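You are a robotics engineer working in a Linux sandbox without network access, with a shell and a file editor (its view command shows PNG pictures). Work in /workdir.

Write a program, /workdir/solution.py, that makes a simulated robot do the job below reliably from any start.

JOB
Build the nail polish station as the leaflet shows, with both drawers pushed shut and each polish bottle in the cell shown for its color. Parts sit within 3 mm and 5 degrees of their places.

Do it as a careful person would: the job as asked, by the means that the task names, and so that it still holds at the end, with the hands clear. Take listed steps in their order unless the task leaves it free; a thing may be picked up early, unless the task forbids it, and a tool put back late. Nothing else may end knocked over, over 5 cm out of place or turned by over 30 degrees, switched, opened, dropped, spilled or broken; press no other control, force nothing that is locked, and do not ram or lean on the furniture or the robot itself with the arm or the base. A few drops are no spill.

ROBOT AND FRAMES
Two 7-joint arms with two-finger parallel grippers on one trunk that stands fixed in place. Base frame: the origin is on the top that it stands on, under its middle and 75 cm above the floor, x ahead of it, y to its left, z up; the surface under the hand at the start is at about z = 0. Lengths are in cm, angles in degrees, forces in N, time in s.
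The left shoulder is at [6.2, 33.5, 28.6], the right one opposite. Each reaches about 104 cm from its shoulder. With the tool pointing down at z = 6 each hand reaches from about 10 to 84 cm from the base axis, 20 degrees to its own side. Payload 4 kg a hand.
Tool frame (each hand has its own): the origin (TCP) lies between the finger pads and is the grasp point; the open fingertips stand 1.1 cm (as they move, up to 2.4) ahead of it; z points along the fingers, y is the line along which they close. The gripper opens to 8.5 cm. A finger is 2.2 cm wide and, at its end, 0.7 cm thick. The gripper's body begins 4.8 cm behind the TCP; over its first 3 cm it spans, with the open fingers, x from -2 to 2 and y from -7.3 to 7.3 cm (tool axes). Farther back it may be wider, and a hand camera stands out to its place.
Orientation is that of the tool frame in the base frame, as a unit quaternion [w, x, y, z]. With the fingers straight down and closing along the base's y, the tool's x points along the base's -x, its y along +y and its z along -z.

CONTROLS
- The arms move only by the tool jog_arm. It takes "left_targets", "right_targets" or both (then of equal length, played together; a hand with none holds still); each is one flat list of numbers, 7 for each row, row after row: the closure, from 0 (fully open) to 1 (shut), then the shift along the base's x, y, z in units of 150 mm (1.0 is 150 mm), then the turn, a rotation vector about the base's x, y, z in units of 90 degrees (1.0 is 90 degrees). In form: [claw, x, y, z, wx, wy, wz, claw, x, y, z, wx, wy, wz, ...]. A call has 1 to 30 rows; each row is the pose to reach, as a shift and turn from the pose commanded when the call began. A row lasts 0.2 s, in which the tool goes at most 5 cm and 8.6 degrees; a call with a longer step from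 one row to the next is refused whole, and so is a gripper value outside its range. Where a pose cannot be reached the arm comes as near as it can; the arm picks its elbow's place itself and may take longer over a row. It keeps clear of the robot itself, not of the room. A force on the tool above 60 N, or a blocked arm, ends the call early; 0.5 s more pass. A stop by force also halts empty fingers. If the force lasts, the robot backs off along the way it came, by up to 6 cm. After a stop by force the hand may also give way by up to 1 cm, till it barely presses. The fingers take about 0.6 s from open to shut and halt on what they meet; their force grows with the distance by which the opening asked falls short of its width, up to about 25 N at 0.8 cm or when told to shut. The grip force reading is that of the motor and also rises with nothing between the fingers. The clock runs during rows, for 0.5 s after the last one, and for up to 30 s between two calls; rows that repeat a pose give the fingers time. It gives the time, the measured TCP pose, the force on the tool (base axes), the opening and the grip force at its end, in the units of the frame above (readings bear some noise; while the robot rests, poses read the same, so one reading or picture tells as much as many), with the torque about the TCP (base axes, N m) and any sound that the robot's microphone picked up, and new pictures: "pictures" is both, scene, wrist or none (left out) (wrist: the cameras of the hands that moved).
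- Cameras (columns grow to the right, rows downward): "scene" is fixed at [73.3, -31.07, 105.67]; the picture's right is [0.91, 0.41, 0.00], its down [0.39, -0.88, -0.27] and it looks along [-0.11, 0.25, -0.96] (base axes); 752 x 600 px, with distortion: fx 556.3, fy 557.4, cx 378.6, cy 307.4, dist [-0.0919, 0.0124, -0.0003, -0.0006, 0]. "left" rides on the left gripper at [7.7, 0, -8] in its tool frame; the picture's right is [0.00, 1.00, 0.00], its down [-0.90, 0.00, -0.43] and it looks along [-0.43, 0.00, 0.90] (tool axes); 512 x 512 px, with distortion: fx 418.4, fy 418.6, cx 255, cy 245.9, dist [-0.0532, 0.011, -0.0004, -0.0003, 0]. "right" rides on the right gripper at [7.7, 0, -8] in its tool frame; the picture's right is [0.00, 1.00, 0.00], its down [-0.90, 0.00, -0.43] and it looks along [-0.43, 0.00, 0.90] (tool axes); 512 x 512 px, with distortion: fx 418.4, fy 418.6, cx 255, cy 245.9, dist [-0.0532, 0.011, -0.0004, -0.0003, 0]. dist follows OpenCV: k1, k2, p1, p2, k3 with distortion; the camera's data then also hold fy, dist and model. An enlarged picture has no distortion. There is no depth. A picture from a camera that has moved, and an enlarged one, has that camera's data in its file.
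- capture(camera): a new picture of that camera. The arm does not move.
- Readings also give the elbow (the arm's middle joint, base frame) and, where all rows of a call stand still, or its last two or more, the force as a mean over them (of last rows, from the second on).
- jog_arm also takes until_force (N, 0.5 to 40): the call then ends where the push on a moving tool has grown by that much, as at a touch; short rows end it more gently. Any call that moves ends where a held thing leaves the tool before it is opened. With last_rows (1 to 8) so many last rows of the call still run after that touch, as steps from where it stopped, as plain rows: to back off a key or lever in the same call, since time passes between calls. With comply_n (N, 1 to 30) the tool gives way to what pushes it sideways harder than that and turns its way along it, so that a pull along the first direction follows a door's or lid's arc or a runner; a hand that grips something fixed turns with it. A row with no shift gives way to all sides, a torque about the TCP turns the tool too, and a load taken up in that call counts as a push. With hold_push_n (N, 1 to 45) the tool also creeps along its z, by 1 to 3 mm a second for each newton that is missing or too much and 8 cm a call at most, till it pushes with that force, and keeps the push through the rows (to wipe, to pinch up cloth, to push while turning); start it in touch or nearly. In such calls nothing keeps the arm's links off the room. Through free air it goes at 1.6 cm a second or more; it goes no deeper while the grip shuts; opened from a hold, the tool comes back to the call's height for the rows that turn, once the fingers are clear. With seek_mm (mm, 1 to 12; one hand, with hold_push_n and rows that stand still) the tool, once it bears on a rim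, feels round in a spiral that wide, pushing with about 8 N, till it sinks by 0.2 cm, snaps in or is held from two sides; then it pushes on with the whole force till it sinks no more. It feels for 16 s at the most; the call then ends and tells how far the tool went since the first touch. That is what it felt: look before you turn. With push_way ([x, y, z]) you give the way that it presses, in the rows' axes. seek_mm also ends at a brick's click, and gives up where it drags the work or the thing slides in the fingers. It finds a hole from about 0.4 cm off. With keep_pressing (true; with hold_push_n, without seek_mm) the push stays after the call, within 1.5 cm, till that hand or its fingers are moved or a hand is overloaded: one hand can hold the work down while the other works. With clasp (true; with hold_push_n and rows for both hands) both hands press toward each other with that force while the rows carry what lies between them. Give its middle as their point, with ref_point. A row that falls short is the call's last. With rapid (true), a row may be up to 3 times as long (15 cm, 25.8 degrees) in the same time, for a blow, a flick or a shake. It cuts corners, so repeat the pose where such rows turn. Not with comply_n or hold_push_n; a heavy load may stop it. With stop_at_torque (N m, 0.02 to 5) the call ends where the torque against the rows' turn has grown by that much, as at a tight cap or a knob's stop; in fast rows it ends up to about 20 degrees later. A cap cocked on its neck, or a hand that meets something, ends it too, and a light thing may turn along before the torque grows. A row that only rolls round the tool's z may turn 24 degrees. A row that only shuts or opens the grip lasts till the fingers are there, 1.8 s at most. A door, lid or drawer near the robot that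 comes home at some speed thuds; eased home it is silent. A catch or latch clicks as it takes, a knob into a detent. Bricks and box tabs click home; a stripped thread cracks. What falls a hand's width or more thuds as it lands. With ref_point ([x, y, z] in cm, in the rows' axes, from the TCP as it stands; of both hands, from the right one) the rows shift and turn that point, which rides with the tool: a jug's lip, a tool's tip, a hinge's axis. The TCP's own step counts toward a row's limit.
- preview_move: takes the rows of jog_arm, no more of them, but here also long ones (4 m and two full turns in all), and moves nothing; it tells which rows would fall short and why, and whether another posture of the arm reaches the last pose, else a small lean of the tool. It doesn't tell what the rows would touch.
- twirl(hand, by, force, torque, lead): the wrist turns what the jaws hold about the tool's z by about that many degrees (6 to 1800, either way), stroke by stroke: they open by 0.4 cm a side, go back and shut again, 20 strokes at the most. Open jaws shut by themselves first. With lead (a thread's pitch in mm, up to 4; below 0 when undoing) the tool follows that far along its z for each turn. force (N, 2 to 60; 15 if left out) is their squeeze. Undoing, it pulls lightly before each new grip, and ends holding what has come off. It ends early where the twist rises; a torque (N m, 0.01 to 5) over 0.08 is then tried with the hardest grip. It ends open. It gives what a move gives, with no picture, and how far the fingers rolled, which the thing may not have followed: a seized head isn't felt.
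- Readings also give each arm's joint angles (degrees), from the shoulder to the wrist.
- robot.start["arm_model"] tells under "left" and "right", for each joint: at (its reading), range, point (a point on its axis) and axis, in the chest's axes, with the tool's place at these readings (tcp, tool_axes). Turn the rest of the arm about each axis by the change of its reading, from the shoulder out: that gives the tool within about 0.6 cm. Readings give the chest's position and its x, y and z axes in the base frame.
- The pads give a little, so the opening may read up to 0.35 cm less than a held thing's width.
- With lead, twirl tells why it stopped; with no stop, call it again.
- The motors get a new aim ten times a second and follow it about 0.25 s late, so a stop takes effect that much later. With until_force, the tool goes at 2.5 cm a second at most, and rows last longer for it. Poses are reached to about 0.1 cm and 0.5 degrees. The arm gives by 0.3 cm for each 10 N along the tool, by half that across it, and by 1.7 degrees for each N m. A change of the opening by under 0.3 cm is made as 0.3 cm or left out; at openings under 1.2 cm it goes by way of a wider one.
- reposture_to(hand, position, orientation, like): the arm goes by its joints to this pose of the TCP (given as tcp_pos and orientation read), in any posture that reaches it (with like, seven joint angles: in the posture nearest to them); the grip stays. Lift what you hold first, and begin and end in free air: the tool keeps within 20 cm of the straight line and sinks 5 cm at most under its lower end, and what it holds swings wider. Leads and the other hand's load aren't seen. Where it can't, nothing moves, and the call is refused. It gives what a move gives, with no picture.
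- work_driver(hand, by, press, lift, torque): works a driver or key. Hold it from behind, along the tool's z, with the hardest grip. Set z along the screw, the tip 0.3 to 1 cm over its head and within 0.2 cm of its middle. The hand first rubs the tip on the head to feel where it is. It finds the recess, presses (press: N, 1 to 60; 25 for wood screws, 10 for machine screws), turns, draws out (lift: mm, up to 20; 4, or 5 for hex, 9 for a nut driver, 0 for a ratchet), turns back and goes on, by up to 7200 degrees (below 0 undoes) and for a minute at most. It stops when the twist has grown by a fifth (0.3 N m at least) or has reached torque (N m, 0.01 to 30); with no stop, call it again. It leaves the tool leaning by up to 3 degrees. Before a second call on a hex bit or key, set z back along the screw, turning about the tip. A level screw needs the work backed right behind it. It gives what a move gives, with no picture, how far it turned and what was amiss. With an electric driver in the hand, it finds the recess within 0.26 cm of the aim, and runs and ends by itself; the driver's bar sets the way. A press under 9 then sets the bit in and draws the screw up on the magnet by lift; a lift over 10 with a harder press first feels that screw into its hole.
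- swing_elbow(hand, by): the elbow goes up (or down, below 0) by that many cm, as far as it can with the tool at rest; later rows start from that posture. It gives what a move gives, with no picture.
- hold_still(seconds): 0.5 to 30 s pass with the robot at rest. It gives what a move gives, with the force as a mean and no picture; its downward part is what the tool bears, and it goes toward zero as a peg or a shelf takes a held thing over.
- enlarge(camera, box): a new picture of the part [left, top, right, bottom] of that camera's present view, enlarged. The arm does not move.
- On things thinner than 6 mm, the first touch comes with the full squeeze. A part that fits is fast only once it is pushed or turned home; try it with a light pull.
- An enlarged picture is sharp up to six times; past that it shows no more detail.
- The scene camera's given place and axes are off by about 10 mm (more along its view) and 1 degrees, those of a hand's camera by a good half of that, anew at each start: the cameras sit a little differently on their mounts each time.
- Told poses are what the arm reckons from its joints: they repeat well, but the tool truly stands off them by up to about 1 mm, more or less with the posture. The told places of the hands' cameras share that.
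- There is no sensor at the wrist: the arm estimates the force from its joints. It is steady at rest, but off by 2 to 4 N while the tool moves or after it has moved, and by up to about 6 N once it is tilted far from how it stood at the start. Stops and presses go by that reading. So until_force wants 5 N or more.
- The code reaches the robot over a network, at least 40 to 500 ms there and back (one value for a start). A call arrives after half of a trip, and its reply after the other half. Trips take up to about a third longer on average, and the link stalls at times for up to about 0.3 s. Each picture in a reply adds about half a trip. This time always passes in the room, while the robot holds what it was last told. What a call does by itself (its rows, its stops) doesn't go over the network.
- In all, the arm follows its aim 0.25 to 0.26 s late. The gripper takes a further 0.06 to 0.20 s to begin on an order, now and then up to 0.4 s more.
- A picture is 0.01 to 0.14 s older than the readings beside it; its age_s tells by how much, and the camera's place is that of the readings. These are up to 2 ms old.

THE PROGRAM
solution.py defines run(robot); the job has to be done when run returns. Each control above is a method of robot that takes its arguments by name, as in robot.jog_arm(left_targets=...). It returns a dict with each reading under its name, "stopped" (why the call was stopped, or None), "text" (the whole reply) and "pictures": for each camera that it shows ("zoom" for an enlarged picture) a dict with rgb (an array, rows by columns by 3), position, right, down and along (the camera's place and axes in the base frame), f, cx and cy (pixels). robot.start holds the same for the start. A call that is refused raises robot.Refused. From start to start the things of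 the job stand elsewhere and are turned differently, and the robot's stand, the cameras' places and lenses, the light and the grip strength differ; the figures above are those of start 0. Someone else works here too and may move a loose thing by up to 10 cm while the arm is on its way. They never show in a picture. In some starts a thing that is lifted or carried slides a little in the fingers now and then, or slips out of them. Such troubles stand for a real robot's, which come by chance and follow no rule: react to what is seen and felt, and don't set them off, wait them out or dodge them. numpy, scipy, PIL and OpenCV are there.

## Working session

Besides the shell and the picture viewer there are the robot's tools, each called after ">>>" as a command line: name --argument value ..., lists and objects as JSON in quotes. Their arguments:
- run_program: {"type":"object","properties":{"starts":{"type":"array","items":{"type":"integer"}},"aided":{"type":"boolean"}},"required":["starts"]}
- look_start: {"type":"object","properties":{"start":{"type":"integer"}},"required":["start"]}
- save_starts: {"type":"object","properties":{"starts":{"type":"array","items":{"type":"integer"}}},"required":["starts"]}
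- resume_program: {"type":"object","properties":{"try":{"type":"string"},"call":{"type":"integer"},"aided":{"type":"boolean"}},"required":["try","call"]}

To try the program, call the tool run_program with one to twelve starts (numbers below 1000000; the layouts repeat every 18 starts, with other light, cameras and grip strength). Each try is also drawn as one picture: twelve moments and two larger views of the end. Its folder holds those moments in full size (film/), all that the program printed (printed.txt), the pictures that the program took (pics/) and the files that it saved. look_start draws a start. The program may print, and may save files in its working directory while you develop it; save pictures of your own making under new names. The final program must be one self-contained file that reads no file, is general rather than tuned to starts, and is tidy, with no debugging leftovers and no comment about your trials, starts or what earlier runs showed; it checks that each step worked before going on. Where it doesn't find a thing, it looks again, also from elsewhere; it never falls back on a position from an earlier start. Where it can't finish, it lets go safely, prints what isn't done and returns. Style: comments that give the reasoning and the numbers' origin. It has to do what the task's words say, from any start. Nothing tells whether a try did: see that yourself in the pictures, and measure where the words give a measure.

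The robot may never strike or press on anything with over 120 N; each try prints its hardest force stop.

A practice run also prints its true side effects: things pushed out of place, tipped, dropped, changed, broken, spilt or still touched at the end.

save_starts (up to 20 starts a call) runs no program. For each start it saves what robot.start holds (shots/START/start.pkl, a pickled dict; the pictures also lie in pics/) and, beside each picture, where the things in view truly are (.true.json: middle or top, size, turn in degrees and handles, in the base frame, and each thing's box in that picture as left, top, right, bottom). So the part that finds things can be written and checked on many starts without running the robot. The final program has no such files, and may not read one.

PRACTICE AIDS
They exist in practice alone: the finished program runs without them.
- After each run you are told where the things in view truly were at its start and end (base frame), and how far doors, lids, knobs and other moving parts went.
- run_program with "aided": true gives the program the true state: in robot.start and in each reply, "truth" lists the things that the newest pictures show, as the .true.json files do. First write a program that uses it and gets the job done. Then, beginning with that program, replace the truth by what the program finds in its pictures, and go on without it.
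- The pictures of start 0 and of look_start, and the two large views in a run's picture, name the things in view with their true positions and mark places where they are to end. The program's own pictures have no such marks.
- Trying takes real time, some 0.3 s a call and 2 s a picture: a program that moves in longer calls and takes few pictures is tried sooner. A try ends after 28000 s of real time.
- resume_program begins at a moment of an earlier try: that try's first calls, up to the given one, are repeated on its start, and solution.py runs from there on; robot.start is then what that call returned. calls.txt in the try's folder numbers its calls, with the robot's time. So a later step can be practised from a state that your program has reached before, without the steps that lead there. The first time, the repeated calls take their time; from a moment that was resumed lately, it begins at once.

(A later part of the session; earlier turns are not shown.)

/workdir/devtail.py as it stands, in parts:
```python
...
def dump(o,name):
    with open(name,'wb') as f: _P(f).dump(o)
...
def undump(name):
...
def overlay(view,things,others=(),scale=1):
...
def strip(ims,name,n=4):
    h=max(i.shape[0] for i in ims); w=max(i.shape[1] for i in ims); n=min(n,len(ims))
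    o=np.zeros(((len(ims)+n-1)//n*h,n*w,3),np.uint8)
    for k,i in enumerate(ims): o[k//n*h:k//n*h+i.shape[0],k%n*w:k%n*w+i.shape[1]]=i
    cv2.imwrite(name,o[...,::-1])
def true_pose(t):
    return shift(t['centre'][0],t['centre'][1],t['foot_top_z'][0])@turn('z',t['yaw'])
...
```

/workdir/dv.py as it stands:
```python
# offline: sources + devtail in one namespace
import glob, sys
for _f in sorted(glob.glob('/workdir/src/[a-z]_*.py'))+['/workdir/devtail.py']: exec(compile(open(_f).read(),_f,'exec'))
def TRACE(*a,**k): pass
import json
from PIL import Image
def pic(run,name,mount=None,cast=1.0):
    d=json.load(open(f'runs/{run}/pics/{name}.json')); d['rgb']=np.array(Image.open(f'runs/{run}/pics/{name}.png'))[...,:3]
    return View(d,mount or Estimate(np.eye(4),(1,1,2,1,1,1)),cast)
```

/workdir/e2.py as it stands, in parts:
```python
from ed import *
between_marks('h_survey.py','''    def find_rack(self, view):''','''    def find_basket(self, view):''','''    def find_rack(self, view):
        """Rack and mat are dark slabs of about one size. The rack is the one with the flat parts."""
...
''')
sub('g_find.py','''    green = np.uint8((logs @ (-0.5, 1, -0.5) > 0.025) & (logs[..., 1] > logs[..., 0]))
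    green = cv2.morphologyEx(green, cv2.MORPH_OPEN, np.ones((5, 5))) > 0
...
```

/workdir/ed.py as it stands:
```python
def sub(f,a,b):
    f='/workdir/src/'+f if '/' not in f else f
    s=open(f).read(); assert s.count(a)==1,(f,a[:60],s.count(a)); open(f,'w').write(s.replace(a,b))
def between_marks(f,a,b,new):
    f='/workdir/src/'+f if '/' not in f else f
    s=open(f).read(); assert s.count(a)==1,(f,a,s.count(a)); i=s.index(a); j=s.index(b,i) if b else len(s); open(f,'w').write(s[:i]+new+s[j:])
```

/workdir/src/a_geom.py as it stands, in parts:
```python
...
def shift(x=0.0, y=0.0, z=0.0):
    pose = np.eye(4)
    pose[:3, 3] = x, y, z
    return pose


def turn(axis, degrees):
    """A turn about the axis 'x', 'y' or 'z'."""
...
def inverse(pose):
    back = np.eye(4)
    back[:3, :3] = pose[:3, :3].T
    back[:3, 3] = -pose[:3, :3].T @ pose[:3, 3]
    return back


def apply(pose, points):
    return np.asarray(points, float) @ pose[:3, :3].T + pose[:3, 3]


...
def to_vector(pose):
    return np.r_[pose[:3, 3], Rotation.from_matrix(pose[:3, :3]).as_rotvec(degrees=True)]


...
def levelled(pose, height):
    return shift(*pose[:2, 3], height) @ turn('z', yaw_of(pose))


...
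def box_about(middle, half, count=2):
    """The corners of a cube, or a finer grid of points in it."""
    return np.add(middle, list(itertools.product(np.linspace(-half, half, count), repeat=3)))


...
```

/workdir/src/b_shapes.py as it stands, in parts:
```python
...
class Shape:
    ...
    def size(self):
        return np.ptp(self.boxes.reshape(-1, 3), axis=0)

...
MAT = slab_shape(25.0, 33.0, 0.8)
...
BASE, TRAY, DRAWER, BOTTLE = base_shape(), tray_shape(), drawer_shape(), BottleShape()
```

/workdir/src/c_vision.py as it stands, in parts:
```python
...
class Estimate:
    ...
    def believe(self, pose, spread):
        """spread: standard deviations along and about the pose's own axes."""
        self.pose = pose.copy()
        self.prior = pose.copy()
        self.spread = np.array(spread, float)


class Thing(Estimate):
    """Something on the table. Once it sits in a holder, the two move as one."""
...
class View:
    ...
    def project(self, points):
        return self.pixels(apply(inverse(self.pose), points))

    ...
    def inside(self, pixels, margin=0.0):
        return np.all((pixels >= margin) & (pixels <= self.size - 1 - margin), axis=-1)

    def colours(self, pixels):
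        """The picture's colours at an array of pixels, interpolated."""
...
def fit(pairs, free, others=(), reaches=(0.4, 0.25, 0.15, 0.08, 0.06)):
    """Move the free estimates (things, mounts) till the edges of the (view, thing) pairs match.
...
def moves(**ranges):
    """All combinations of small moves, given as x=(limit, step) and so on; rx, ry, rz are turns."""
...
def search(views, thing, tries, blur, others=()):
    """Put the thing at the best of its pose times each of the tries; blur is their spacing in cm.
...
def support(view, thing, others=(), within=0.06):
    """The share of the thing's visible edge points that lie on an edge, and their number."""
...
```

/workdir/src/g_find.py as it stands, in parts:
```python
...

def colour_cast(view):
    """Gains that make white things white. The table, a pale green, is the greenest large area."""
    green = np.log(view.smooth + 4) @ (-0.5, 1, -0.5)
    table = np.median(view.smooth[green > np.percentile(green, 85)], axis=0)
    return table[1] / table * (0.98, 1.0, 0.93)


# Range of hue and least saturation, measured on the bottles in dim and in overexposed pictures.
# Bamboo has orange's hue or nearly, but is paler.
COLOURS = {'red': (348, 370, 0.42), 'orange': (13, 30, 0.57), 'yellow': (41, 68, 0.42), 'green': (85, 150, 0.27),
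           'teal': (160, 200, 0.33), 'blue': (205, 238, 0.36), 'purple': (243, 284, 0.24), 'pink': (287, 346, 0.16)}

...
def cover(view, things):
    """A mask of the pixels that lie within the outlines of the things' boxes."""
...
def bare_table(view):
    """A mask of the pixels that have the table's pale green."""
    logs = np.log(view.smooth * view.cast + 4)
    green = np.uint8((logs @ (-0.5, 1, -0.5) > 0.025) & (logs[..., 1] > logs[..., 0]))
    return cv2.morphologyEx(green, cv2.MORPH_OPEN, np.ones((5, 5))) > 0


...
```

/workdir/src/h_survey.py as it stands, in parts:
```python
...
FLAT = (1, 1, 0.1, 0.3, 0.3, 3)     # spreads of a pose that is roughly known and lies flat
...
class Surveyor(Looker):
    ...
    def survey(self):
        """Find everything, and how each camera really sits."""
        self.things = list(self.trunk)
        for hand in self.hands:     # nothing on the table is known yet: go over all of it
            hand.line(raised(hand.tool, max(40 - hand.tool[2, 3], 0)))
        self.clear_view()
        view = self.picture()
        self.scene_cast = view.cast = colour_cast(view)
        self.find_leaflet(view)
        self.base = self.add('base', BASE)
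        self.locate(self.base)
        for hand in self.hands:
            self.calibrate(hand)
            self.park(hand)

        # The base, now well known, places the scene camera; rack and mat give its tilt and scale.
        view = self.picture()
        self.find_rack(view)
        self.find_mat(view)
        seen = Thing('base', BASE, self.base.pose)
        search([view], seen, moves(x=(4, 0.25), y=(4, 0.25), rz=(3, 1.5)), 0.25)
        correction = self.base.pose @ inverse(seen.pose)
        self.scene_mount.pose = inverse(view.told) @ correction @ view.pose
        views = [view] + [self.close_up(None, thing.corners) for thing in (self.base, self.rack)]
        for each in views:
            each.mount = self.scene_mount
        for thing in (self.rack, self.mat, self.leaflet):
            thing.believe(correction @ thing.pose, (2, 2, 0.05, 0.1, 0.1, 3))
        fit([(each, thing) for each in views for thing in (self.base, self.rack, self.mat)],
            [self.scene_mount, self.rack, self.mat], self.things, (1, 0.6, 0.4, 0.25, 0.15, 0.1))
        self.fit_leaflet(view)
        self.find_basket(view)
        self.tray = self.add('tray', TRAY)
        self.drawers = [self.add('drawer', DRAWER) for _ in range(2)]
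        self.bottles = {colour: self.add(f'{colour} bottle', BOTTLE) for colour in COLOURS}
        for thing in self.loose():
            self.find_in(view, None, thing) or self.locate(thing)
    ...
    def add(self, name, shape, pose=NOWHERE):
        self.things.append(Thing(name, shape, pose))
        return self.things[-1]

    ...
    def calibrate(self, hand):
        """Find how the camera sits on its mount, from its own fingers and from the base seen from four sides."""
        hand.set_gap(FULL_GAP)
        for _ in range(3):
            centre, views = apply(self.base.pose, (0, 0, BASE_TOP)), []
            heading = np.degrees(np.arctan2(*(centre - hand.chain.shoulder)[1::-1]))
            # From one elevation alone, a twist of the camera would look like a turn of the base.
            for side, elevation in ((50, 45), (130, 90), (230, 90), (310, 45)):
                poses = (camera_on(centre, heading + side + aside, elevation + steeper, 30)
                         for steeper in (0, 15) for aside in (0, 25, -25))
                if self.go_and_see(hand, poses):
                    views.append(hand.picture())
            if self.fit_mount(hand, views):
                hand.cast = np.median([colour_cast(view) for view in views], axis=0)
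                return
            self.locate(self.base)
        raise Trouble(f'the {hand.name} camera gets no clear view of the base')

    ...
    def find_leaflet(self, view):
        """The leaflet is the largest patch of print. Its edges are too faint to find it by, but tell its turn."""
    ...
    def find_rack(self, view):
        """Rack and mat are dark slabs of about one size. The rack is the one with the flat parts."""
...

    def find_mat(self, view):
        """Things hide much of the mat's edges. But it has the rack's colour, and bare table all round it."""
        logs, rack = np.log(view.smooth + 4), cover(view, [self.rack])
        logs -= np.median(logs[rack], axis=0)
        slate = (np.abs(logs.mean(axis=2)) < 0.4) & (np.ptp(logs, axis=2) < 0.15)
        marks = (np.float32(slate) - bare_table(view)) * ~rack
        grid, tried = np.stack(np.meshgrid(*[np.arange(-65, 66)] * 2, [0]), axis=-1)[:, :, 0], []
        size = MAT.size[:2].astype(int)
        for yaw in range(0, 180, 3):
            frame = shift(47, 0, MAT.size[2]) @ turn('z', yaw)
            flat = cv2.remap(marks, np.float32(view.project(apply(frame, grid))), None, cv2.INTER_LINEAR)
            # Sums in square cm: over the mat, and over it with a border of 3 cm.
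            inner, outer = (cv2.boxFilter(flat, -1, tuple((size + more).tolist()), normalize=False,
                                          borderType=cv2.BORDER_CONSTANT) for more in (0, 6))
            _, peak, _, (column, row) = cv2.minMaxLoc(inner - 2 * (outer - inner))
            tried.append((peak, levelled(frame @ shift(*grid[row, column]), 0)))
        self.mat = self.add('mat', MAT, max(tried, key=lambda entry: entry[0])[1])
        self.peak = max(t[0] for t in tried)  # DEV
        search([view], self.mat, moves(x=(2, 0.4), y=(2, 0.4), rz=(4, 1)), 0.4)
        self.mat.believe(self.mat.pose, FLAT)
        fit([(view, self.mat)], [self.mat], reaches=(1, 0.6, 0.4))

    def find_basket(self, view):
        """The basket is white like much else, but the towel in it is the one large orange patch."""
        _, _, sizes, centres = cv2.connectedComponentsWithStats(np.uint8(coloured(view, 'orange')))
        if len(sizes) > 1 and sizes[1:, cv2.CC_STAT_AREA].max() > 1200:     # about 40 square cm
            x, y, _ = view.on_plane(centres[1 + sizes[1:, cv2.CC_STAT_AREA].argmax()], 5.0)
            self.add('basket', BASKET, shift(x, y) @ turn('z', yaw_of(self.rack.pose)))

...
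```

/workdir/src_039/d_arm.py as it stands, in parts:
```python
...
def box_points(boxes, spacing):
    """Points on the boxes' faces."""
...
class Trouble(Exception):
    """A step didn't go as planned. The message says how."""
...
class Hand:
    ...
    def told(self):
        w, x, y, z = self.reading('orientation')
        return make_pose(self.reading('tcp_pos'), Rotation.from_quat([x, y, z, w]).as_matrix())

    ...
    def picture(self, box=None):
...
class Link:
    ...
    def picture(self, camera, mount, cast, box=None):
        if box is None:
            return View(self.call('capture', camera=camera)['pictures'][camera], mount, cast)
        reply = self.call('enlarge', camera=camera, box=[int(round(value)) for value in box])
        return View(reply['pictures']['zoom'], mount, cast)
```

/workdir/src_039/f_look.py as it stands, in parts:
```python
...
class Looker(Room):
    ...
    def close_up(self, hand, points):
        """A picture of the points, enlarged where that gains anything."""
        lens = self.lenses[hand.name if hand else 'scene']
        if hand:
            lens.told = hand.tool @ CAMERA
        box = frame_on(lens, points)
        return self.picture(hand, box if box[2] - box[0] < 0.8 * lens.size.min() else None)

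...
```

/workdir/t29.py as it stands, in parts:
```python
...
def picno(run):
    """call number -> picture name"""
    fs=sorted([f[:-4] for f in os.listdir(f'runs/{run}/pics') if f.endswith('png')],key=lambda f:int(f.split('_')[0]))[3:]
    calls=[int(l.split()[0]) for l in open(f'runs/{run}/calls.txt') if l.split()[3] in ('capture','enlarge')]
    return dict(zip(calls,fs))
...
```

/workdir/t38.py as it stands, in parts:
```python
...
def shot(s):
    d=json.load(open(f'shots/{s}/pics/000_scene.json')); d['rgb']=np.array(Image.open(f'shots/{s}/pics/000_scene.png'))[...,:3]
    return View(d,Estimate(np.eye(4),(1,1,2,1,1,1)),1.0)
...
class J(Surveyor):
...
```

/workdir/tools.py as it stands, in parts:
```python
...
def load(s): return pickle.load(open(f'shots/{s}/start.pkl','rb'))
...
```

View /workdir/v/a.jpg

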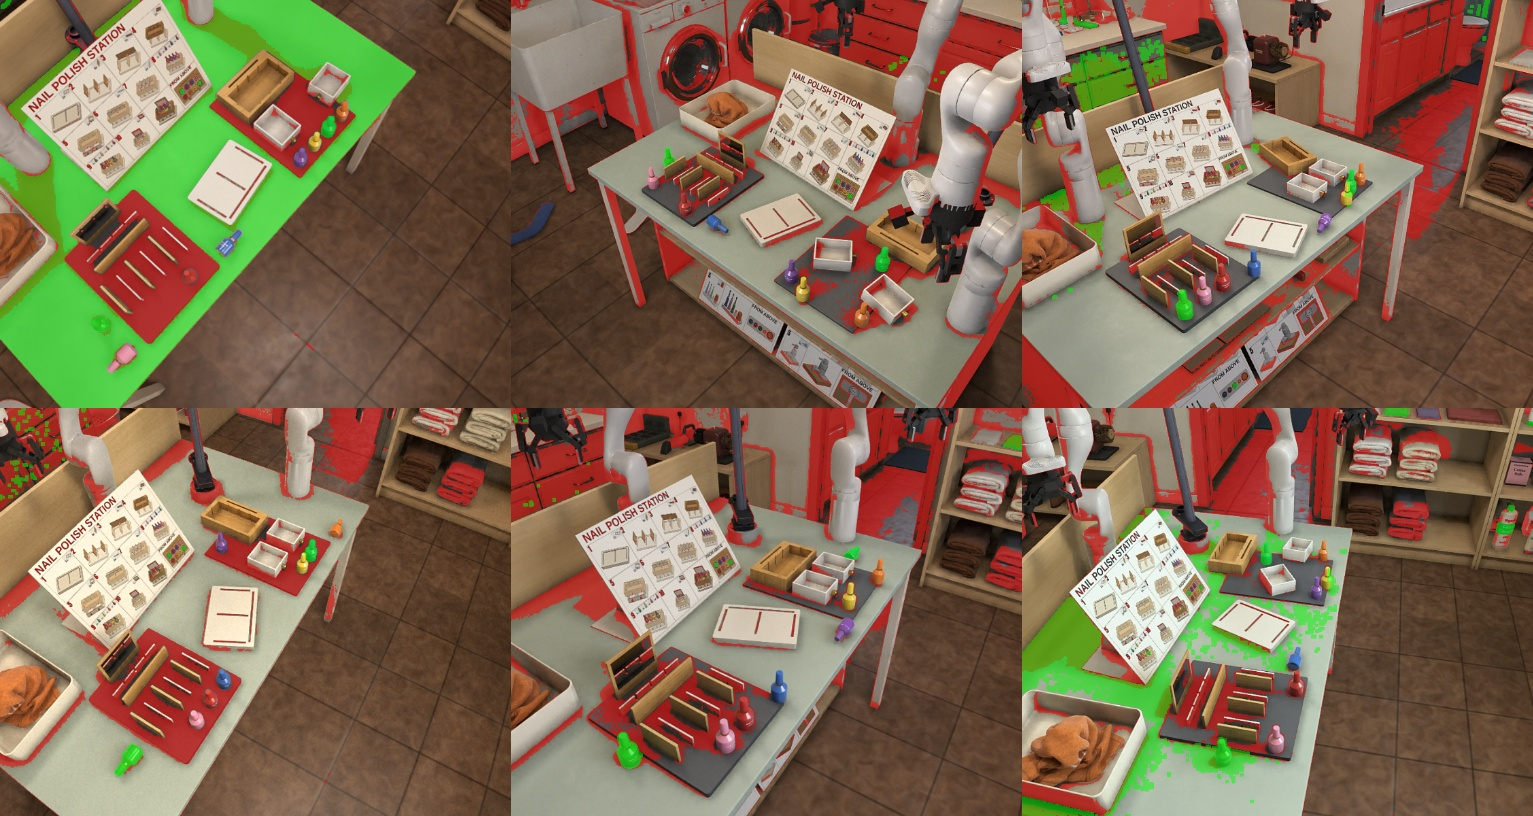

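```bash
cd /workdir && cat > t54.py <<'EOF'
exec(open('t39.py').read().split("if __name__=='__main__':\n    run='039")[0])
import glob,pickle
D={}
for run in sorted(d for d in os.listdir('runs') if d[:3] in ('032','034','035','036','039','046')):
    s=int(run.split('start')[1])
    ck=sorted(glob.glob(f'runs/{run}/ck_*.pkl'),key=lambda f:int(f.split('_')[-1][:-4]))
    if not ck: continue
    job,c=undump(ck[0])
    if not hasattr(job,'mat') or not job.surveyed: continue
    P=picno(run); names=[P[k] for k in sorted(P) if k<=c and 'scene' in P[k]]
    hands=[k for k in sorted(P) if 'right' in P[k]]; k0=hands[3]; name=[P[k] for k in sorted(P) if k>k0 and 'scene' in P[k]][0]
    D[s]=dict(run=run,name=name,ck=ck[0])
    v=pic(run,name,job.scene_mount,job.scene_cast)
    top=apply(job.base.pose,[(x,y,1.8) for x in (-7,-5,-3,3,5,7) for y in (-5,-3,-1,1,3)])
    white=np.median(v.colours(v.project(top)),axis=0)
    ring=apply(job.base.pose,[p for p in box_points(np.array([[(-13,-10,0),(13,10,0)]]),1) if abs(p[0])==13 or abs(p[1])==10])
    table=np.median(v.colours(v.project(ring)),axis=0)
    el=np.degrees(np.arcsin(-v.told[2,2])); cast=job.scene_cast
    D[s].update(white=white,table=table,cast=cast,el=el,bottles={n:v.colours(v.project(apply(b.pose,[(0,0,z) for z in np.arange(1,6.6,.25)]))) for n,b in job.bottles.items()})
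pickle.dump(D,open('casts.pkl','wb'))
for s,d in sorted(D.items(),key=lambda e:e[1]['el']):
    w=d['white']*d['cast']; t=d['table']*d['cast']; r=d['table']/d['white']
    if d['el']<70 or s%4==0: print(s,'el%.0f'%d['el'],'cast',d['cast'],'white',d['white'].round(),(w/w[1]),'table',t/t[1],'ratio',r/r[1])
EOF
python3 t54.py
```

```text
86 el33 cast [0.87 1 1.27] white [235 228 211] [0.89 1 1.18] table [0.87 1 1.12] ratio [0.97 1 0.95]
2071 el36 cast [0.91 1 1.26] white [214 200 181] [0.97 1 1.14] table [0.89 1 1.12] ratio [0.92 1 0.98]
65 el38 cast [0.93 1 1.22] white [238 223 204] [1 1 1.12] table [0.92 1 1.1] ratio [0.92 1 0.99]
82 el39 cast [0.9 1 1.3] white [254 241 214] [0.95 1 1.15] table [0.93 1 1.12] ratio [0.98 1 0.97]
2074 el40 cast [0.92 1 1.23] white [228 228 212] [0.92 1 1.14] table [0.86 1 1.1] ratio [0.94 1 0.96]
22 el42 cast [0.92 1 1.27] white [209 190 166] [1.01 1 1.11] table [0.91 1 1.08] ratio [0.91 1 0.98]
67 el43 cast [0.89 1 1.26] white [239 224 205] [0.95 1 1.15] table [0.89 1 1.12] ratio [0.94 1 0.97]
2000 el50 cast [0.95 1 1.15] white [254 247 228] [0.98 1 1.06] table [0.91 1 1.04] ratio [0.93 1 0.98]
2076 el57 cast [0.86 1 1.27] white [247 224 202] [0.95 1 1.15] table [0.88 1 1.12] ratio [0.92 1 0.98]
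2014 el58 cast [0.89 1 1.31] white [248 231 201] [0.96 1 1.14] table [0.89 1 1.12] ratio [0.93 1 0.98]
81 el66 cast [0.92 1 1.25] white [229 213 189] [0.99 1 1.1] table [0.93 1 1.07] ratio [0.93 1 0.97]
51 el69 cast [0.91 1 1.2] white [255 255 239] [0.91 1 1.12] table [0.91 1 1.01] ratio [1 1 0.9]
25 el69 cast [0.85 1 1.28] white [255 255 235] [0.85 1 1.18] table [0.87 1 1.11] ratio [1.03 1 0.94]
76 el69 cast [0.95 1 1.16] white [240 243 228] [0.94 1 1.09] table [0.89 1 1.04] ratio [0.95 1 0.96]
59 el70 cast [0.91 1 1.09] white [254 244 225] [0.95 1 1.01] table [0.91 1 0.96] ratio [0.96 1 0.96]
75 el70 cast [0.9 1 1.15] white [209 183 160] [1.02 1 1] table [0.93 1 0.98] ratio [0.9 1 0.98]
54 el70 cast [0.92 1 1.11] white [255 255 255] [0.92 1 1.11] table [0.9 1 0.99] ratio [0.98 1 0.89]
28 el70 cast [0.96 1 1.12] white [218 200 177] [1.05 1 0.99] table [0.96 1 0.97] ratio [0.91 1 0.98]
56 el72 cast [0.94 1 1.08] white [247 230 209] [1.02 1 0.98] table [0.94 1 0.95] ratio [0.92 1 0.97]
24 el74 cast [0.97 1 1.07] white [221 210 193] [1.02 1 0.99] table [0.93 1 0.97] ratio [0.91 1 0.99]
72 el75 cast [0.92 1 1.11] white [244 227 206] [0.99 1 1] table [0.94 1 0.96] ratio [0.95 1 0.95]
88 el76 cast [0.96 1 1.14] white [207 198 182] [1.01 1 1.05] table [0.92 1 1.03] ratio [0.91 1 0.99]
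64 el76 cast [0.98 1 1.08] white [229 219 198] [1.03 1 0.98] table [0.94 1 0.96] ratio [0.91 1 0.98]
60 el77 cast [0.95 1 1.13] white [240 221 194] [1.03 1 0.99] table [0.94 1 0.97] ratio [0.92 1 0.98]
92 el79 cast [0.93 1 1.07] white [245 229 210] [1 1 0.98] table [0.92 1 0.97] ratio [0.92 1 0.98]
20 el79 cast [0.97 1 1.11] white [245 234 211] [1.01 1 0.99] table [0.94 1 0.98] ratio [0.92 1 0.99]
32 el79 cast [0.93 1 1.14] white [234 212 184] [1.02 1 0.99] table [0.95 1 0.96] ratio [0.93 1 0.97]
68 el81 cast [0.99 1 1.12] white [226 220 195] [1.02 1 1] table [0.94 1 0.97] ratio [0.92 1 0.98]
```

```bash
cd /workdir && cat > t55.py <<'EOF'
exec(open('dv.py').read())
import pickle
D=pickle.load(open('casts.pkl','rb'))
for mode in ('old','new'):
    print(mode)
    for n,(lo,hi,least) in COLOURS.items():
        H=[];S=[];sh=[]
        for s,d in D.items():
            cast=d['cast'] if mode=='old' else d['table'][1]/d['table']*(0.93,1,0.97)
            c=d['bottles'][n]; c=c+1.2*np.maximum(c-220,0)
            h,sa,v=cv2.cvtColor(np.float32(c*cast)[None],cv2.COLOR_RGB2HSV)[0].T
            h=(h-lo+90)%360-90+lo
            H.append(np.median(h)); S.append(np.median(sa)); sh.append((np.mean((h>lo)&(h<hi)&(sa>least)),s))
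        print(' ',n,(lo,hi,least),'hue',np.percentile(H,[0,5,50,95,100]).round(),'sat',np.percentile(S,[0,5,50]),'share',[(round(float(a),2),b) for a,b in sorted(sh)[:3]])
EOF
python3 t55.py
cat > t56.py <<'EOF'
exec(open('t39.py').read().split("if __name__=='__main__':\n    run='039")[0])
import pickle
D=pickle.load(open('casts.pkl','rb')); R=[]
for s,d in D.items():
    job,c=undump(d['ck']); P=picno(d['run'])
    ring=apply(job.base.pose,[p for p in box_points(np.array([[(-13,-10,0),(13,10,0)]]),1) if abs(p[0])==13 or abs(p[1])==10])
    for h in job.hands:
        T=[]
        for n in [P[k] for k in sorted(P) if h.name in P[k]][:4]:
            v=pic(d['run'],n,h.mount); px=v.project(ring); T.append(np.median(v.colours(px[v.inside(px)]),axis=0))
        t=np.median([x/x[1] for x in T],axis=0)*h.cast; R.append(t/t[1])
print(np.percentile(R,[0,5,50,95,100],axis=0))
EOF
python3 t56.py
```

```text
old
  red (348, 370, 0.42) hue [355 356 361 362 363] sat [0.63 0.65 0.69] share [(0.91, 2000), (0.96, 22), (0.96, 65)]
  orange (13, 30, 0.57) hue [19 22 25 27 32] sat [0.37 0.66 0.76] share [(0.0, 2076), (0.52, 67), (0.52, 82)]
  yellow (41, 68, 0.42) hue [41 43 48 55 57] sat [0.55 0.58 0.69] share [(0.48, 87), (0.61, 65), (0.65, 25)]
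  green (85, 150, 0.27) hue [115 116 120 134 137] sat [0.38 0.46 0.49] share [(0.65, 2000), (0.65, 2076), (0.83, 22)]
  teal (160, 200, 0.33) hue [177 177 182 192 193] sat [0.51 0.61 0.65] share [(0.78, 81), (0.91, 82), (0.91, 91)]
  blue (205, 238, 0.36) hue [220 221 222 224 225] sat [0.46 0.5 0.64] share [(0.61, 35), (0.65, 71), (0.78, 59)]
  purple (243, 284, 0.24) hue [254 258 265 270 272] sat [0.36 0.42 0.51] share [(0.83, 31), (0.83, 85), (0.87, 28)]
  pink (287, 346, 0.16) hue [283 301 331 340 341] sat [0.28 0.3 0.36] share [(0.26, 86), (0.74, 25), (0.74, 70)]
new
  red (348, 370, 0.42) hue [359 360 361 362 363] sat [0.64 0.66 0.69] share [(0.91, 22), (0.91, 65), (0.91, 82)]
  orange (13, 30, 0.57) hue [22 23 25 26 33] sat [0.49 0.7 0.77] share [(0.0, 2076), (0.57, 67), (0.57, 82)]
  yellow (41, 68, 0.42) hue [41 43 48 51 57] sat [0.62 0.63 0.7] share [(0.61, 87), (0.65, 65), (0.87, 25)]
  green (85, 150, 0.27) hue [114 116 118 123 124] sat [0.38 0.46 0.49] share [(0.7, 2000), (0.83, 22), (0.87, 2076)]
  teal (160, 200, 0.33) hue [172 176 180 183 184] sat [0.48 0.58 0.64] share [(0.74, 86), (0.91, 19), (0.91, 65)]
  blue (205, 238, 0.36) hue [220 221 221 222 222] sat [0.48 0.49 0.64] share [(0.61, 76), (0.65, 59), (0.7, 71)]
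  purple (243, 284, 0.24) hue [263 264 267 270 271] sat [0.34 0.42 0.49] share [(0.78, 85), (0.83, 31), (0.87, 28)]
  pink (287, 346, 0.16) hue [321 325 334 340 342] sat [0.3 0.32 0.37] share [(0.87, 18), (0.87, 31), (0.87, 54)]
[[0.94 1 0.93]
 [0.96 1 0.94]
 [0.98 1 0.95]
 [0.98 1 0.96]
 [0.99 1 1]]
```

```bash
cd /workdir && cat > t56.py <<'EOF'
exec(open('t39.py').read().split("if __name__=='__main__':\n    run='039")[0])
import pickle
D=pickle.load(open('casts.pkl','rb')); R=[];W=[];B={}
for s,d in D.items():
    job,c=undump(d['ck']); P=picno(d['run'])
    ring=apply(job.base.pose,[p for p in box_points(np.array([[(-13,-10,0),(13,10,0)]]),1) if abs(p[0])==13 or abs(p[1])==10])
    top=apply(job.base.pose,[(x,y,1.8) for x in (-7,-5,-3,3,5,7) for y in (-5,-3,-1,1,3)])
    for h in job.hands:
        T=[];U=[]
        for n in [P[k] for k in sorted(P) if h.name in P[k]][:4]:
            v=pic(d['run'],n,h.mount); px=v.project(ring); T.append(np.median(v.colours(px[v.inside(px)]),axis=0)); U.append(np.median(v.colours(v.project(top)),axis=0))
        t=np.median([x/x[1] for x in T],axis=0); new=(0.93,1,0.97)/t
        u=np.median([x/x[1] for x in U],axis=0)
        if np.max(U)<240: W.append(np.r_[u*h.cast/h.cast[1],u*new])
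        # bottles in the approach pictures
        for l in open(f"runs/{d['run']}/trace.txt"):
            l=l.split()
            if len(l)>5 and l[3]=='refit' and h.name in P.get(int(l[1][1:]),'') and l[4] in ('orange','yellow','pink') and len(B.get((l[4],s),[]))<1:
                v=pic(d['run'],P[int(l[1][1:])],h.mount); px=v.project(apply(job.bottles[l[4]].pose,[(0,0,z) for z in np.arange(1,6.6,.25)]))
                if float(l[6])>0.6 and v.inside(px).all():
                    c=v.colours(px); c=c+1.2*np.maximum(c-220,0)
                    B[l[4],s]=[np.r_[[np.median(cv2.cvtColor(np.float32(c*k)[None],cv2.COLOR_RGB2HSV)[0],axis=0)[:2] for k in (h.cast,new)]].ravel()]
print(len(W),np.percentile(W,[0,5,50,95,100],axis=0))
for n in ('orange','yellow','pink'): x=np.array([v[0] for k,v in B.items() if k[0]==n]); print(n,len(x),np.percentile(x,[5,20,50,80,95],axis=0).T)
EOF
python3 t56.py
```

```text
Traceback (most recent call last):
  File "/workdir/t56.py", line 20, in <module>
    if float(l[6])>0.6 and v.inside(px).all():
       ~~~~~^^^^^^
ValueError: could not convert string to float: 'True'
```

```bash
cd /workdir && sed -i "s/if float(l\[6\])>0.6 and/if l[6] not in ('True','False') and float(l[6])>0.6 and/" t56.py && python3 t56.py
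```

```text
78 [[1.03 1 0.96 0.99 1 0.98]
 [1.05 1 0.96 1.01 1 0.99]
 [1.07 1 0.97 1.02 1 1]
 [1.09 1 0.99 1.03 1 1.01]
 [1.09 1 1.01 1.03 1 1.02]]
orange 17 [[21.65 22.58 23.07 23.81 24.17]
 [0.76 0.78 0.8 0.83 0.85]
 [22.87 23.83 24.31 24.71 25.34]
 [0.74 0.77 0.79 0.82 0.84]]
yellow 17 [[42.83 43.57 45.09 46.15 46.86]
 [0.72 0.75 0.78 0.79 0.8]
 [45.21 46.82 47.79 48.49 49.49]
 [0.7 0.73 0.76 0.77 0.79]]
pink 17 [[337.87 339.12 340.23 342.89 344.17]
 [0.35 0.36 0.39 0.43 0.44]
 [330.64 333.03 334.53 337.73 340.13]
 [0.31 0.33 0.35 0.4 0.4]]
```

```bash
cd /workdir && cat > e3.py <<'EOF'
from ed import *
between_marks('g_find.py','def colour_cast(view):','# Range of hue','''def colour_cast(view, base):
    """Gains that make white things white, from the table round the base. Its green was measured against the base."""
    spots = [(x, y, 0) for x in range(-14, 15) for y in range(-11, 12) if abs(x) > 12 or abs(y) > 9]
    pixels = view.project(apply(base, spots))
    table = np.median(view.colours(pixels[view.inside(pixels)]), axis=0)
    return table[1] / table * (0.93, 1.0, 0.97)


''')
sub('g_find.py',"'red': (348, 370, 0.42)","'red': (350, 370, 0.42)")
sub('g_find.py',"'purple': (243, 284, 0.24), 'pink': (287, 346, 0.16)","'purple': (243, 288, 0.24), 'pink': (295, 349, 0.16)")
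sub('h_survey.py','''        view = self.picture()
        self.scene_cast = view.cast = colour_cast(view)
        self.find_leaflet(view)
''','''        self.find_leaflet(self.picture())
''')
between_marks('h_survey.py','''        view = self.picture()
        self.find_rack(view)''','''        fit([(each, thing) for each in views''','''        view = self.picture()
        seen = Thing('base', BASE, self.base.pose)
        search([view], seen, moves(x=(4, 0.25), y=(4, 0.25), rz=(3, 1.5)), 0.25)
        self.scene_cast = view.cast = colour_cast(view, seen.pose)
        self.find_rack(view)
        self.find_mat(view)
        correction = self.base.pose @ inverse(seen.pose)
        self.scene_mount.pose = inverse(view.told) @ correction @ view.pose
        views = [view] + [self.close_up(None, thing.corners) for thing in (self.base, self.rack)]
        for each in views:
            each.mount = self.scene_mount
        for thing in (self.rack, self.mat, self.leaflet):
            thing.believe(correction @ thing.pose, (2, 2, 0.05, 0.1, 0.1, 3))
''')
sub('h_survey.py','[colour_cast(view) for view in views]','[colour_cast(view, self.base.pose) for view in views]')
between_marks('h_survey.py','''    def find_mat(self, view):''','''    def find_basket(self, view):''','''    def find_mat(self, view):
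        """Things hide much of the mat's edges. But it has the rack's colour, and bare table all round it."""
        logs, rack, table = np.log(view.smooth + 4), cover(view, [self.rack]), bare_table(view)
        logs -= np.median(logs[rack & ~cover(view, self.plates)], axis=0)
        slate = (np.abs(logs.mean(axis=2)) < 0.4) & (np.ptp(logs, axis=2) < 0.15) & ~table
        # What each pixel counts inside the mat, and in a border round it. Any other colour may stand on either.
        marks = np.float32(np.dstack([slate - 3.0 * (table | rack), table - 3.0 * (slate & ~rack)]))
        grid, tried = np.stack(np.meshgrid(*[np.arange(-65, 66)] * 2, [0]), axis=-1)[:, :, 0], []
        for yaw in range(0, 180, 3):
            frame = shift(47, 0, MAT.size[2]) @ turn('z', yaw)
            flat = cv2.remap(marks, np.float32(view.project(apply(frame, grid))), None, cv2.INTER_LINEAR)
            inner, outer = (cv2.boxFilter(flat, -1, np.int32(MAT.size[:2] + more).tolist(), normalize=False,
                                          borderType=cv2.BORDER_CONSTANT) for more in (0, 6))
            _, peak, _, (column, row) = cv2.minMaxLoc(inner[..., 0] + (outer - inner)[..., 1])
            tried.append((peak, levelled(frame @ shift(*grid[row, column]), 0)))
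        self.mat = self.add('mat', MAT, max(tried, key=lambda entry: entry[0])[1])
        self.peak = max(t[0] for t in tried)  # DEV
        search([view], self.mat, moves(x=(1.5, 0.3), y=(1.5, 0.3), rz=(4, 1)), 0.4)
        self.mat.believe(self.mat.pose, FLAT)
        fit([(view, self.mat)], [self.mat], reaches=(0.8, 0.6, 0.4))

''')
EOF
python3 e3.py
cat > t52.py <<'EOF'
exec(open('t38.py').read().split("if __name__=='__main__':\n    bad")[0])
bad=[]; pk=[]
C=pickle.load(open('racks.pkl','rb')) if os.path.exists('racks.pkl') else {}
D=pickle.load(open('casts.pkl','rb'))
for s,d in D.items():
    if s%2!=int(sys.argv[2]): continue
    job,_=undump(d['ck']); v=pic(d['run'],d['name'],job.scene_mount)
    j=J(); j.rack=job.rack; j.plates=job.plates; v.cast=colour_cast(v,job.base.pose); el=d['el']
    j.find_mat(v); r=to_vector(inverse(j.rack.pose)@j.mat.pose); a=(r[5]+90)%180-90
    ok=abs(r[0]-56)<2.5 and abs(r[1]-1)<2.5 and abs(a)<6.5; pk.append(j.peak)
    if not ok or el<60 or j.peak<400: print(s,'OK' if ok else 'BAD %.0f %.0f %.0f'%(r[0],r[1],a),'el%.0f p%.0f s%.2f'%(el,j.peak,support(v,j.mat,within=.3)[0]),end=' | ',flush=True)
    if not ok: bad.append(overlay(v,[j.mat,j.rack]))
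print(len(pk),np.percentile(pk,[0,50,100]))
if bad: strip(bad[:6],sys.argv[1],3)
EOF
(timeout 560 python3 t52.py v/b0.jpg 0 > o0.txt 2>&1 & timeout 560 python3 t52.py v/b1.jpg 1 > o1.txt 2>&1; wait); cat o0.txt; echo; cat o1.txt
```

```text
22 OK el42 p628 s0.77 | 82 OK el39 p648 s0.85 | 2000 OK el50 p486 s0.75 | 2014 OK el58 p556 s0.80 | 2074 OK el40 p617 s0.67 | 2076 OK el57 p532 s0.84 | 86 OK el33 p459 s0.74 | 31 [458.93 623.06 745.05]

67 OK el43 p653 s0.84 | 65 OK el38 p338 s0.84 | 2071 BAD 105 -2 -41 el36 p551 s0.12 | 30 [338.46 639.98 731.29]
```

```bash
cd /workdir && python3 - <<'EOF'
from ed import *
sub('h_survey.py','cv2.minMaxLoc(inner[..., 0] + (outer - inner)[..., 1])','cv2.minMaxLoc(np.maximum(inner[..., 0], 0) * (outer - inner)[..., 1])')
sub('h_survey.py','self.peak = max(t[0] for t in tried)  # DEV','self.peak = 2*np.sqrt(max(t[0] for t in tried))  # DEV')
EOF
(timeout 560 python3 t52.py v/b0.jpg 0 > o0.txt 2>&1 & timeout 560 python3 t52.py v/b1.jpg 1 > o1.txt 2>&1; wait); cat o0.txt; echo; cat o1.txt
cat > t57.py <<'EOF'
exec(open('t38.py').read().split("if __name__=='__main__':\n    bad")[0])
bad=[]; pk=[]
for s in sorted(map(int,os.listdir('shots'))):
    if s%2!=int(sys.argv[2]): continue
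    v=shot(s); T=json.load(open(f'shots/{s}/pics/000_scene.true.json')); T=T if isinstance(T,list) else T['things']
    b=[t for t in T if 'base' in t['name']]
    if not b: continue
    j=J(); v.cast=colour_cast(v,true_pose(b[0])); el=np.degrees(np.arcsin(-v.told[2,2]))
    try: j.find_rack(v)
    except Trouble: print(s,'norack',end=' | '); continue
    j.find_mat(v); r=to_vector(inverse(j.rack.pose)@j.mat.pose); a=(r[5]+90)%180-90
    ok=abs(r[0]-56)<2.5 and abs(r[1]-1)<2.5 and abs(a)<6.5; pk.append(j.peak)
    if not ok or j.peak<400: print(s,'OK' if ok else 'BAD %.0f %.0f %.0f'%(r[0],r[1],a),'el%.0f p%.0f s%.2f'%(el,j.peak,support(v,j.mat,within=.3)[0]),end=' | ',flush=True)
    if not ok: bad.append(cv2.resize(overlay(v,[j.mat,j.rack]),None,fx=.66,fy=.66))
print(len(pk),np.percentile(pk,[0,50,100]))
if bad: strip(bad[:6],sys.argv[1],3)
EOF
(timeout 500 python3 t57.py v/b0.jpg 0 > o0.txt 2>&1 & timeout 500 python3 t57.py v/b1.jpg 1 > o1.txt 2>&1; wait); cat o0.txt; echo; cat o1.txt
```

```text
22 OK el42 p614 s0.77 | 82 OK el39 p646 s0.85 | 2000 OK el50 p483 s0.75 | 2014 OK el58 p554 s0.80 | 2074 OK el40 p599 s0.67 | 2076 OK el57 p532 s0.84 | 86 OK el33 p457 s0.74 | 31 [457.23 619.49 713.92]

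67 OK el43 p650 s0.84 | 65 OK el38 p325 s0.84 | 2071 OK el36 p422 s0.78 | 30 [324.58 637.2 726.15]
0 OK el74 p395 s0.81 | 2002 OK el74 p349 s0.38 | 2016 norack | 2020 OK el75 p400 s0.47 | 2032 norack | 2048 OK el79 p346 s0.52 | 2064 OK el75 p381 s0.60 | 2072 OK el82 p328 s0.44 | 47 [327.51 497.71 691.29]

2005 OK el83 p341 s0.69 | 2025 OK el82 p225 s0.58 | 2027 OK el78 p335 s0.73 | 2045 OK el75 p365 s0.70 | 2047 OK el72 p379 s0.66 | 2063 OK el82 p373 s0.61 | 49 [224.57 480.24 641.35]
```

```bash
cd /workdir && python3 - <<'EOF'
from ed import *
sub('h_survey.py','''        self.mat = self.add('mat', MAT, max(tried, key=lambda entry: entry[0])[1])
        self.peak = 2*np.sqrt(max(t[0] for t in tried))  # DEV
''','''        peak, pose = max(tried, key=lambda entry: entry[0])
        if peak < 70 * 70:      # square cm of each; even a crowded mat shows twice as many
            raise Trouble('the mat is not to be seen')
        self.mat = self.add('mat', MAT, pose)
''')
EOF
cat > t58.py <<'EOF'
exec(open('t39.py').read().split("if __name__=='__main__':\n    run='039")[0])
import pickle,glob
D=pickle.load(open('casts.pkl','rb')); K={'hand':[], 'scene':[]}; Bm={'hand':[], 'scene':[]}
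for s,d in D.items():
    run=d['run']; job0,c=undump(d['ck']); P=picno(run); cast={}
    for h in job0.hands: cast[h.name]=np.median([colour_cast(pic(run,n,h.mount),job0.base.pose) for n in [P[k] for k in sorted(P) if h.name in P[k]][:4]],axis=0)
    cast['scene']=colour_cast(pic(run,d['name'],job0.scene_mount),job0.base.pose)
    T=[l.split() for l in open(f'runs/{run}/trace.txt')]
    def col(v,pts,k): return v.colours(v.project(pts))*k+10
    ins=[l for l in T if len(l)>3 and l[3]=='inspect']; ck=[l for l in T if l[3:]==['CK','the','last','look']]
    if ins and ck:
        job,_=undump(f'runs/{run}/ck_{ck[0][1][1:]}.pkl'); name=P[int(ins[-1][1][1:])]
        if 'zoom' not in name:
            h=job.hands['right' in name]; v=pic(run,name,h.bent)
            for dr in job.drawers: K['hand'].append((s,col(v,apply(dr.pose,box_about((0,-5.9,2.0),0.4,5)),cast[h.name]),col(v,apply(dr.pose,box_about((0,-5.9,2.0),0.4,5)),h.cast)))
            pts=apply(job.tray.pose,[(x,-5.85,z) for x in range(-8,9) for z in (1,2,3)]+[(x,-5.4,4) for x in range(-8,9)]); Bm['hand'].append((s,col(v,pts,cast[h.name]),col(v,pts,h.cast)))
    # survey close-ups
    st=[l for l in T if len(l)>6 and l[3]=='settle' and l[4] in('drawer','tray') and int(l[1][1:])<=c and float(l[5])>0.6]
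    for l,t in zip(st,[job0.tray]+job0.drawers):
        name=P[int(l[1][1:])]
        if 'zoom' not in name or l[4]!=t.name: continue
        v=pic(run,name,job0.scene_mount)
        if np.linalg.norm(v.told[:3,3]-job0.lenses['scene'].told[:3,3])>1: continue
        if t is job0.tray: pts=apply(t.pose,[(x,y,4) for x in range(-8,9) for y in (-5.4,3.6)]); Bm['scene'].append((s,col(v,pts,cast['scene']),col(v,pts,job0.scene_cast)))
        else: pts=apply(t.pose,box_about((0,-5.9,2.0),0.4,5)); K['scene'].append((s,col(v,pts,cast['scene']),col(v,pts,job0.scene_cast)))
pickle.dump((K,Bm),open('brass.pkl','wb'))
for nm,X in (('knob',K),('bamboo',Bm)):
    for cam in X:
        for i,w in ((1,'new'),(2,'old')):
            c=[x[i] for x in X[cam]]; y=[a[a[:,1]>1.2*a[:,2]] for a in c]; y=[a for a in y if len(a)>10]
            sh=[np.mean((a[:,1]>1.35*a[:,2])&(a[:,0]>a[:,1])&(a[:,0]<1.35*a[:,1])) for a in c]
            print(nm,cam,w,len(c),'r/g',np.percentile([np.median(a[:,0]/a[:,1]) for a in y],[0,10,50,90,100]),'g/b',np.percentile([np.median(a[:,1]/a[:,2]) for a in y],[0,10,50,90,100]),'share',np.percentile(sh,[0,10,50,90,100]))
EOF
python3 t58.py
```

```text
knob hand new 104 r/g [1.13 1.15 1.17 1.21 1.26] g/b [1.76 1.86 1.95 2.01 2.09] share [0.82 0.93 0.98 1 1]
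knob hand old 104 r/g [1.18 1.19 1.22 1.27 1.3] g/b [1.8 1.89 1.98 2.04 2.12] share [0.83 0.92 0.98 1 1]
knob scene new 121 r/g [1.14 1.19 1.22 1.24 1.27] g/b [1.67 1.81 1.9 1.97 2.08] share [0 0.84 0.94 0.99 1]
knob scene old 121 r/g [1.1 1.16 1.21 1.25 1.28] g/b [1.51 1.69 1.86 1.95 2.06] share [0 0.76 0.93 0.98 1]
bamboo hand new 52 r/g [1.21 1.24 1.26 1.29 1.3] g/b [1.49 1.52 1.57 1.62 1.63] share [0.87 0.96 0.99 1 1]
bamboo hand old 52 r/g [1.26 1.29 1.32 1.35 1.36] g/b [1.51 1.54 1.59 1.64 1.66] share [0.24 0.38 0.97 0.99 1]
bamboo scene new 61 r/g [1.23 1.24 1.25 1.27 1.29] g/b [1.41 1.46 1.51 1.56 1.58] share [0.65 1 1 1 1]
bamboo scene old 61 r/g [1.15 1.2 1.24 1.29 1.31] g/b [1.28 1.35 1.47 1.53 1.57] share [0 0.56 1 1 1]
```

```bash
cd /workdir && cat > t59.py <<'EOF'
import pickle,numpy as np
np.set_printoptions(precision=2,suppress=True)
K,B=pickle.load(open('brass.pkl','rb'))
for gb,hue in ((1.35,.62),(1.35,.63),(1.5,.62),(1.6,.6),(1.65,.58),(1.7,.58)):
    print(gb,hue,end=': ')
    for nm,X in (('knob',K),('bamboo',B)):
        for cam in X:
            sh=[np.mean((g>gb*b)&(r>g)&(g-b>hue*(r-b))) for r,g,b in (x[1].T for x in X[cam])]
            print(nm,cam,np.percentile(sh,[0,5,10,50] if nm=='knob' else [50,90,100]),end=' ')
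    print()
EOF
python3 t59.py
```

```text
1.35 0.62: knob hand [0.82 0.9  0.92 0.98] knob scene [0.   0.68 0.82 0.92] bamboo hand [0.   0.   0.18] bamboo scene [0. 0. 0.] 
1.35 0.63: knob hand [0.82 0.89 0.92 0.98] knob scene [0.   0.64 0.82 0.91] bamboo hand [0.   0.   0.04] bamboo scene [0. 0. 0.] 
1.5 0.62: knob hand [0.7  0.81 0.82 0.93] knob scene [0.   0.66 0.75 0.86] bamboo hand [0.   0.   0.12] bamboo scene [0. 0. 0.] 
1.6 0.6: knob hand [0.63 0.72 0.77 0.87] knob scene [0.   0.63 0.71 0.8 ] bamboo hand [0.   0.07 0.18] bamboo scene [0.   0.   0.03] 
1.65 0.58: knob hand [0.58 0.7  0.74 0.84] knob scene [0.   0.55 0.66 0.77] bamboo hand [0.   0.03 0.13] bamboo scene [0.   0.   0.03] 
1.7 0.58: knob hand [0.57 0.65 0.68 0.8 ] knob scene [0.   0.48 0.62 0.73] bamboo hand [0.   0.   0.01] bamboo scene [0. 0. 0.] 
```

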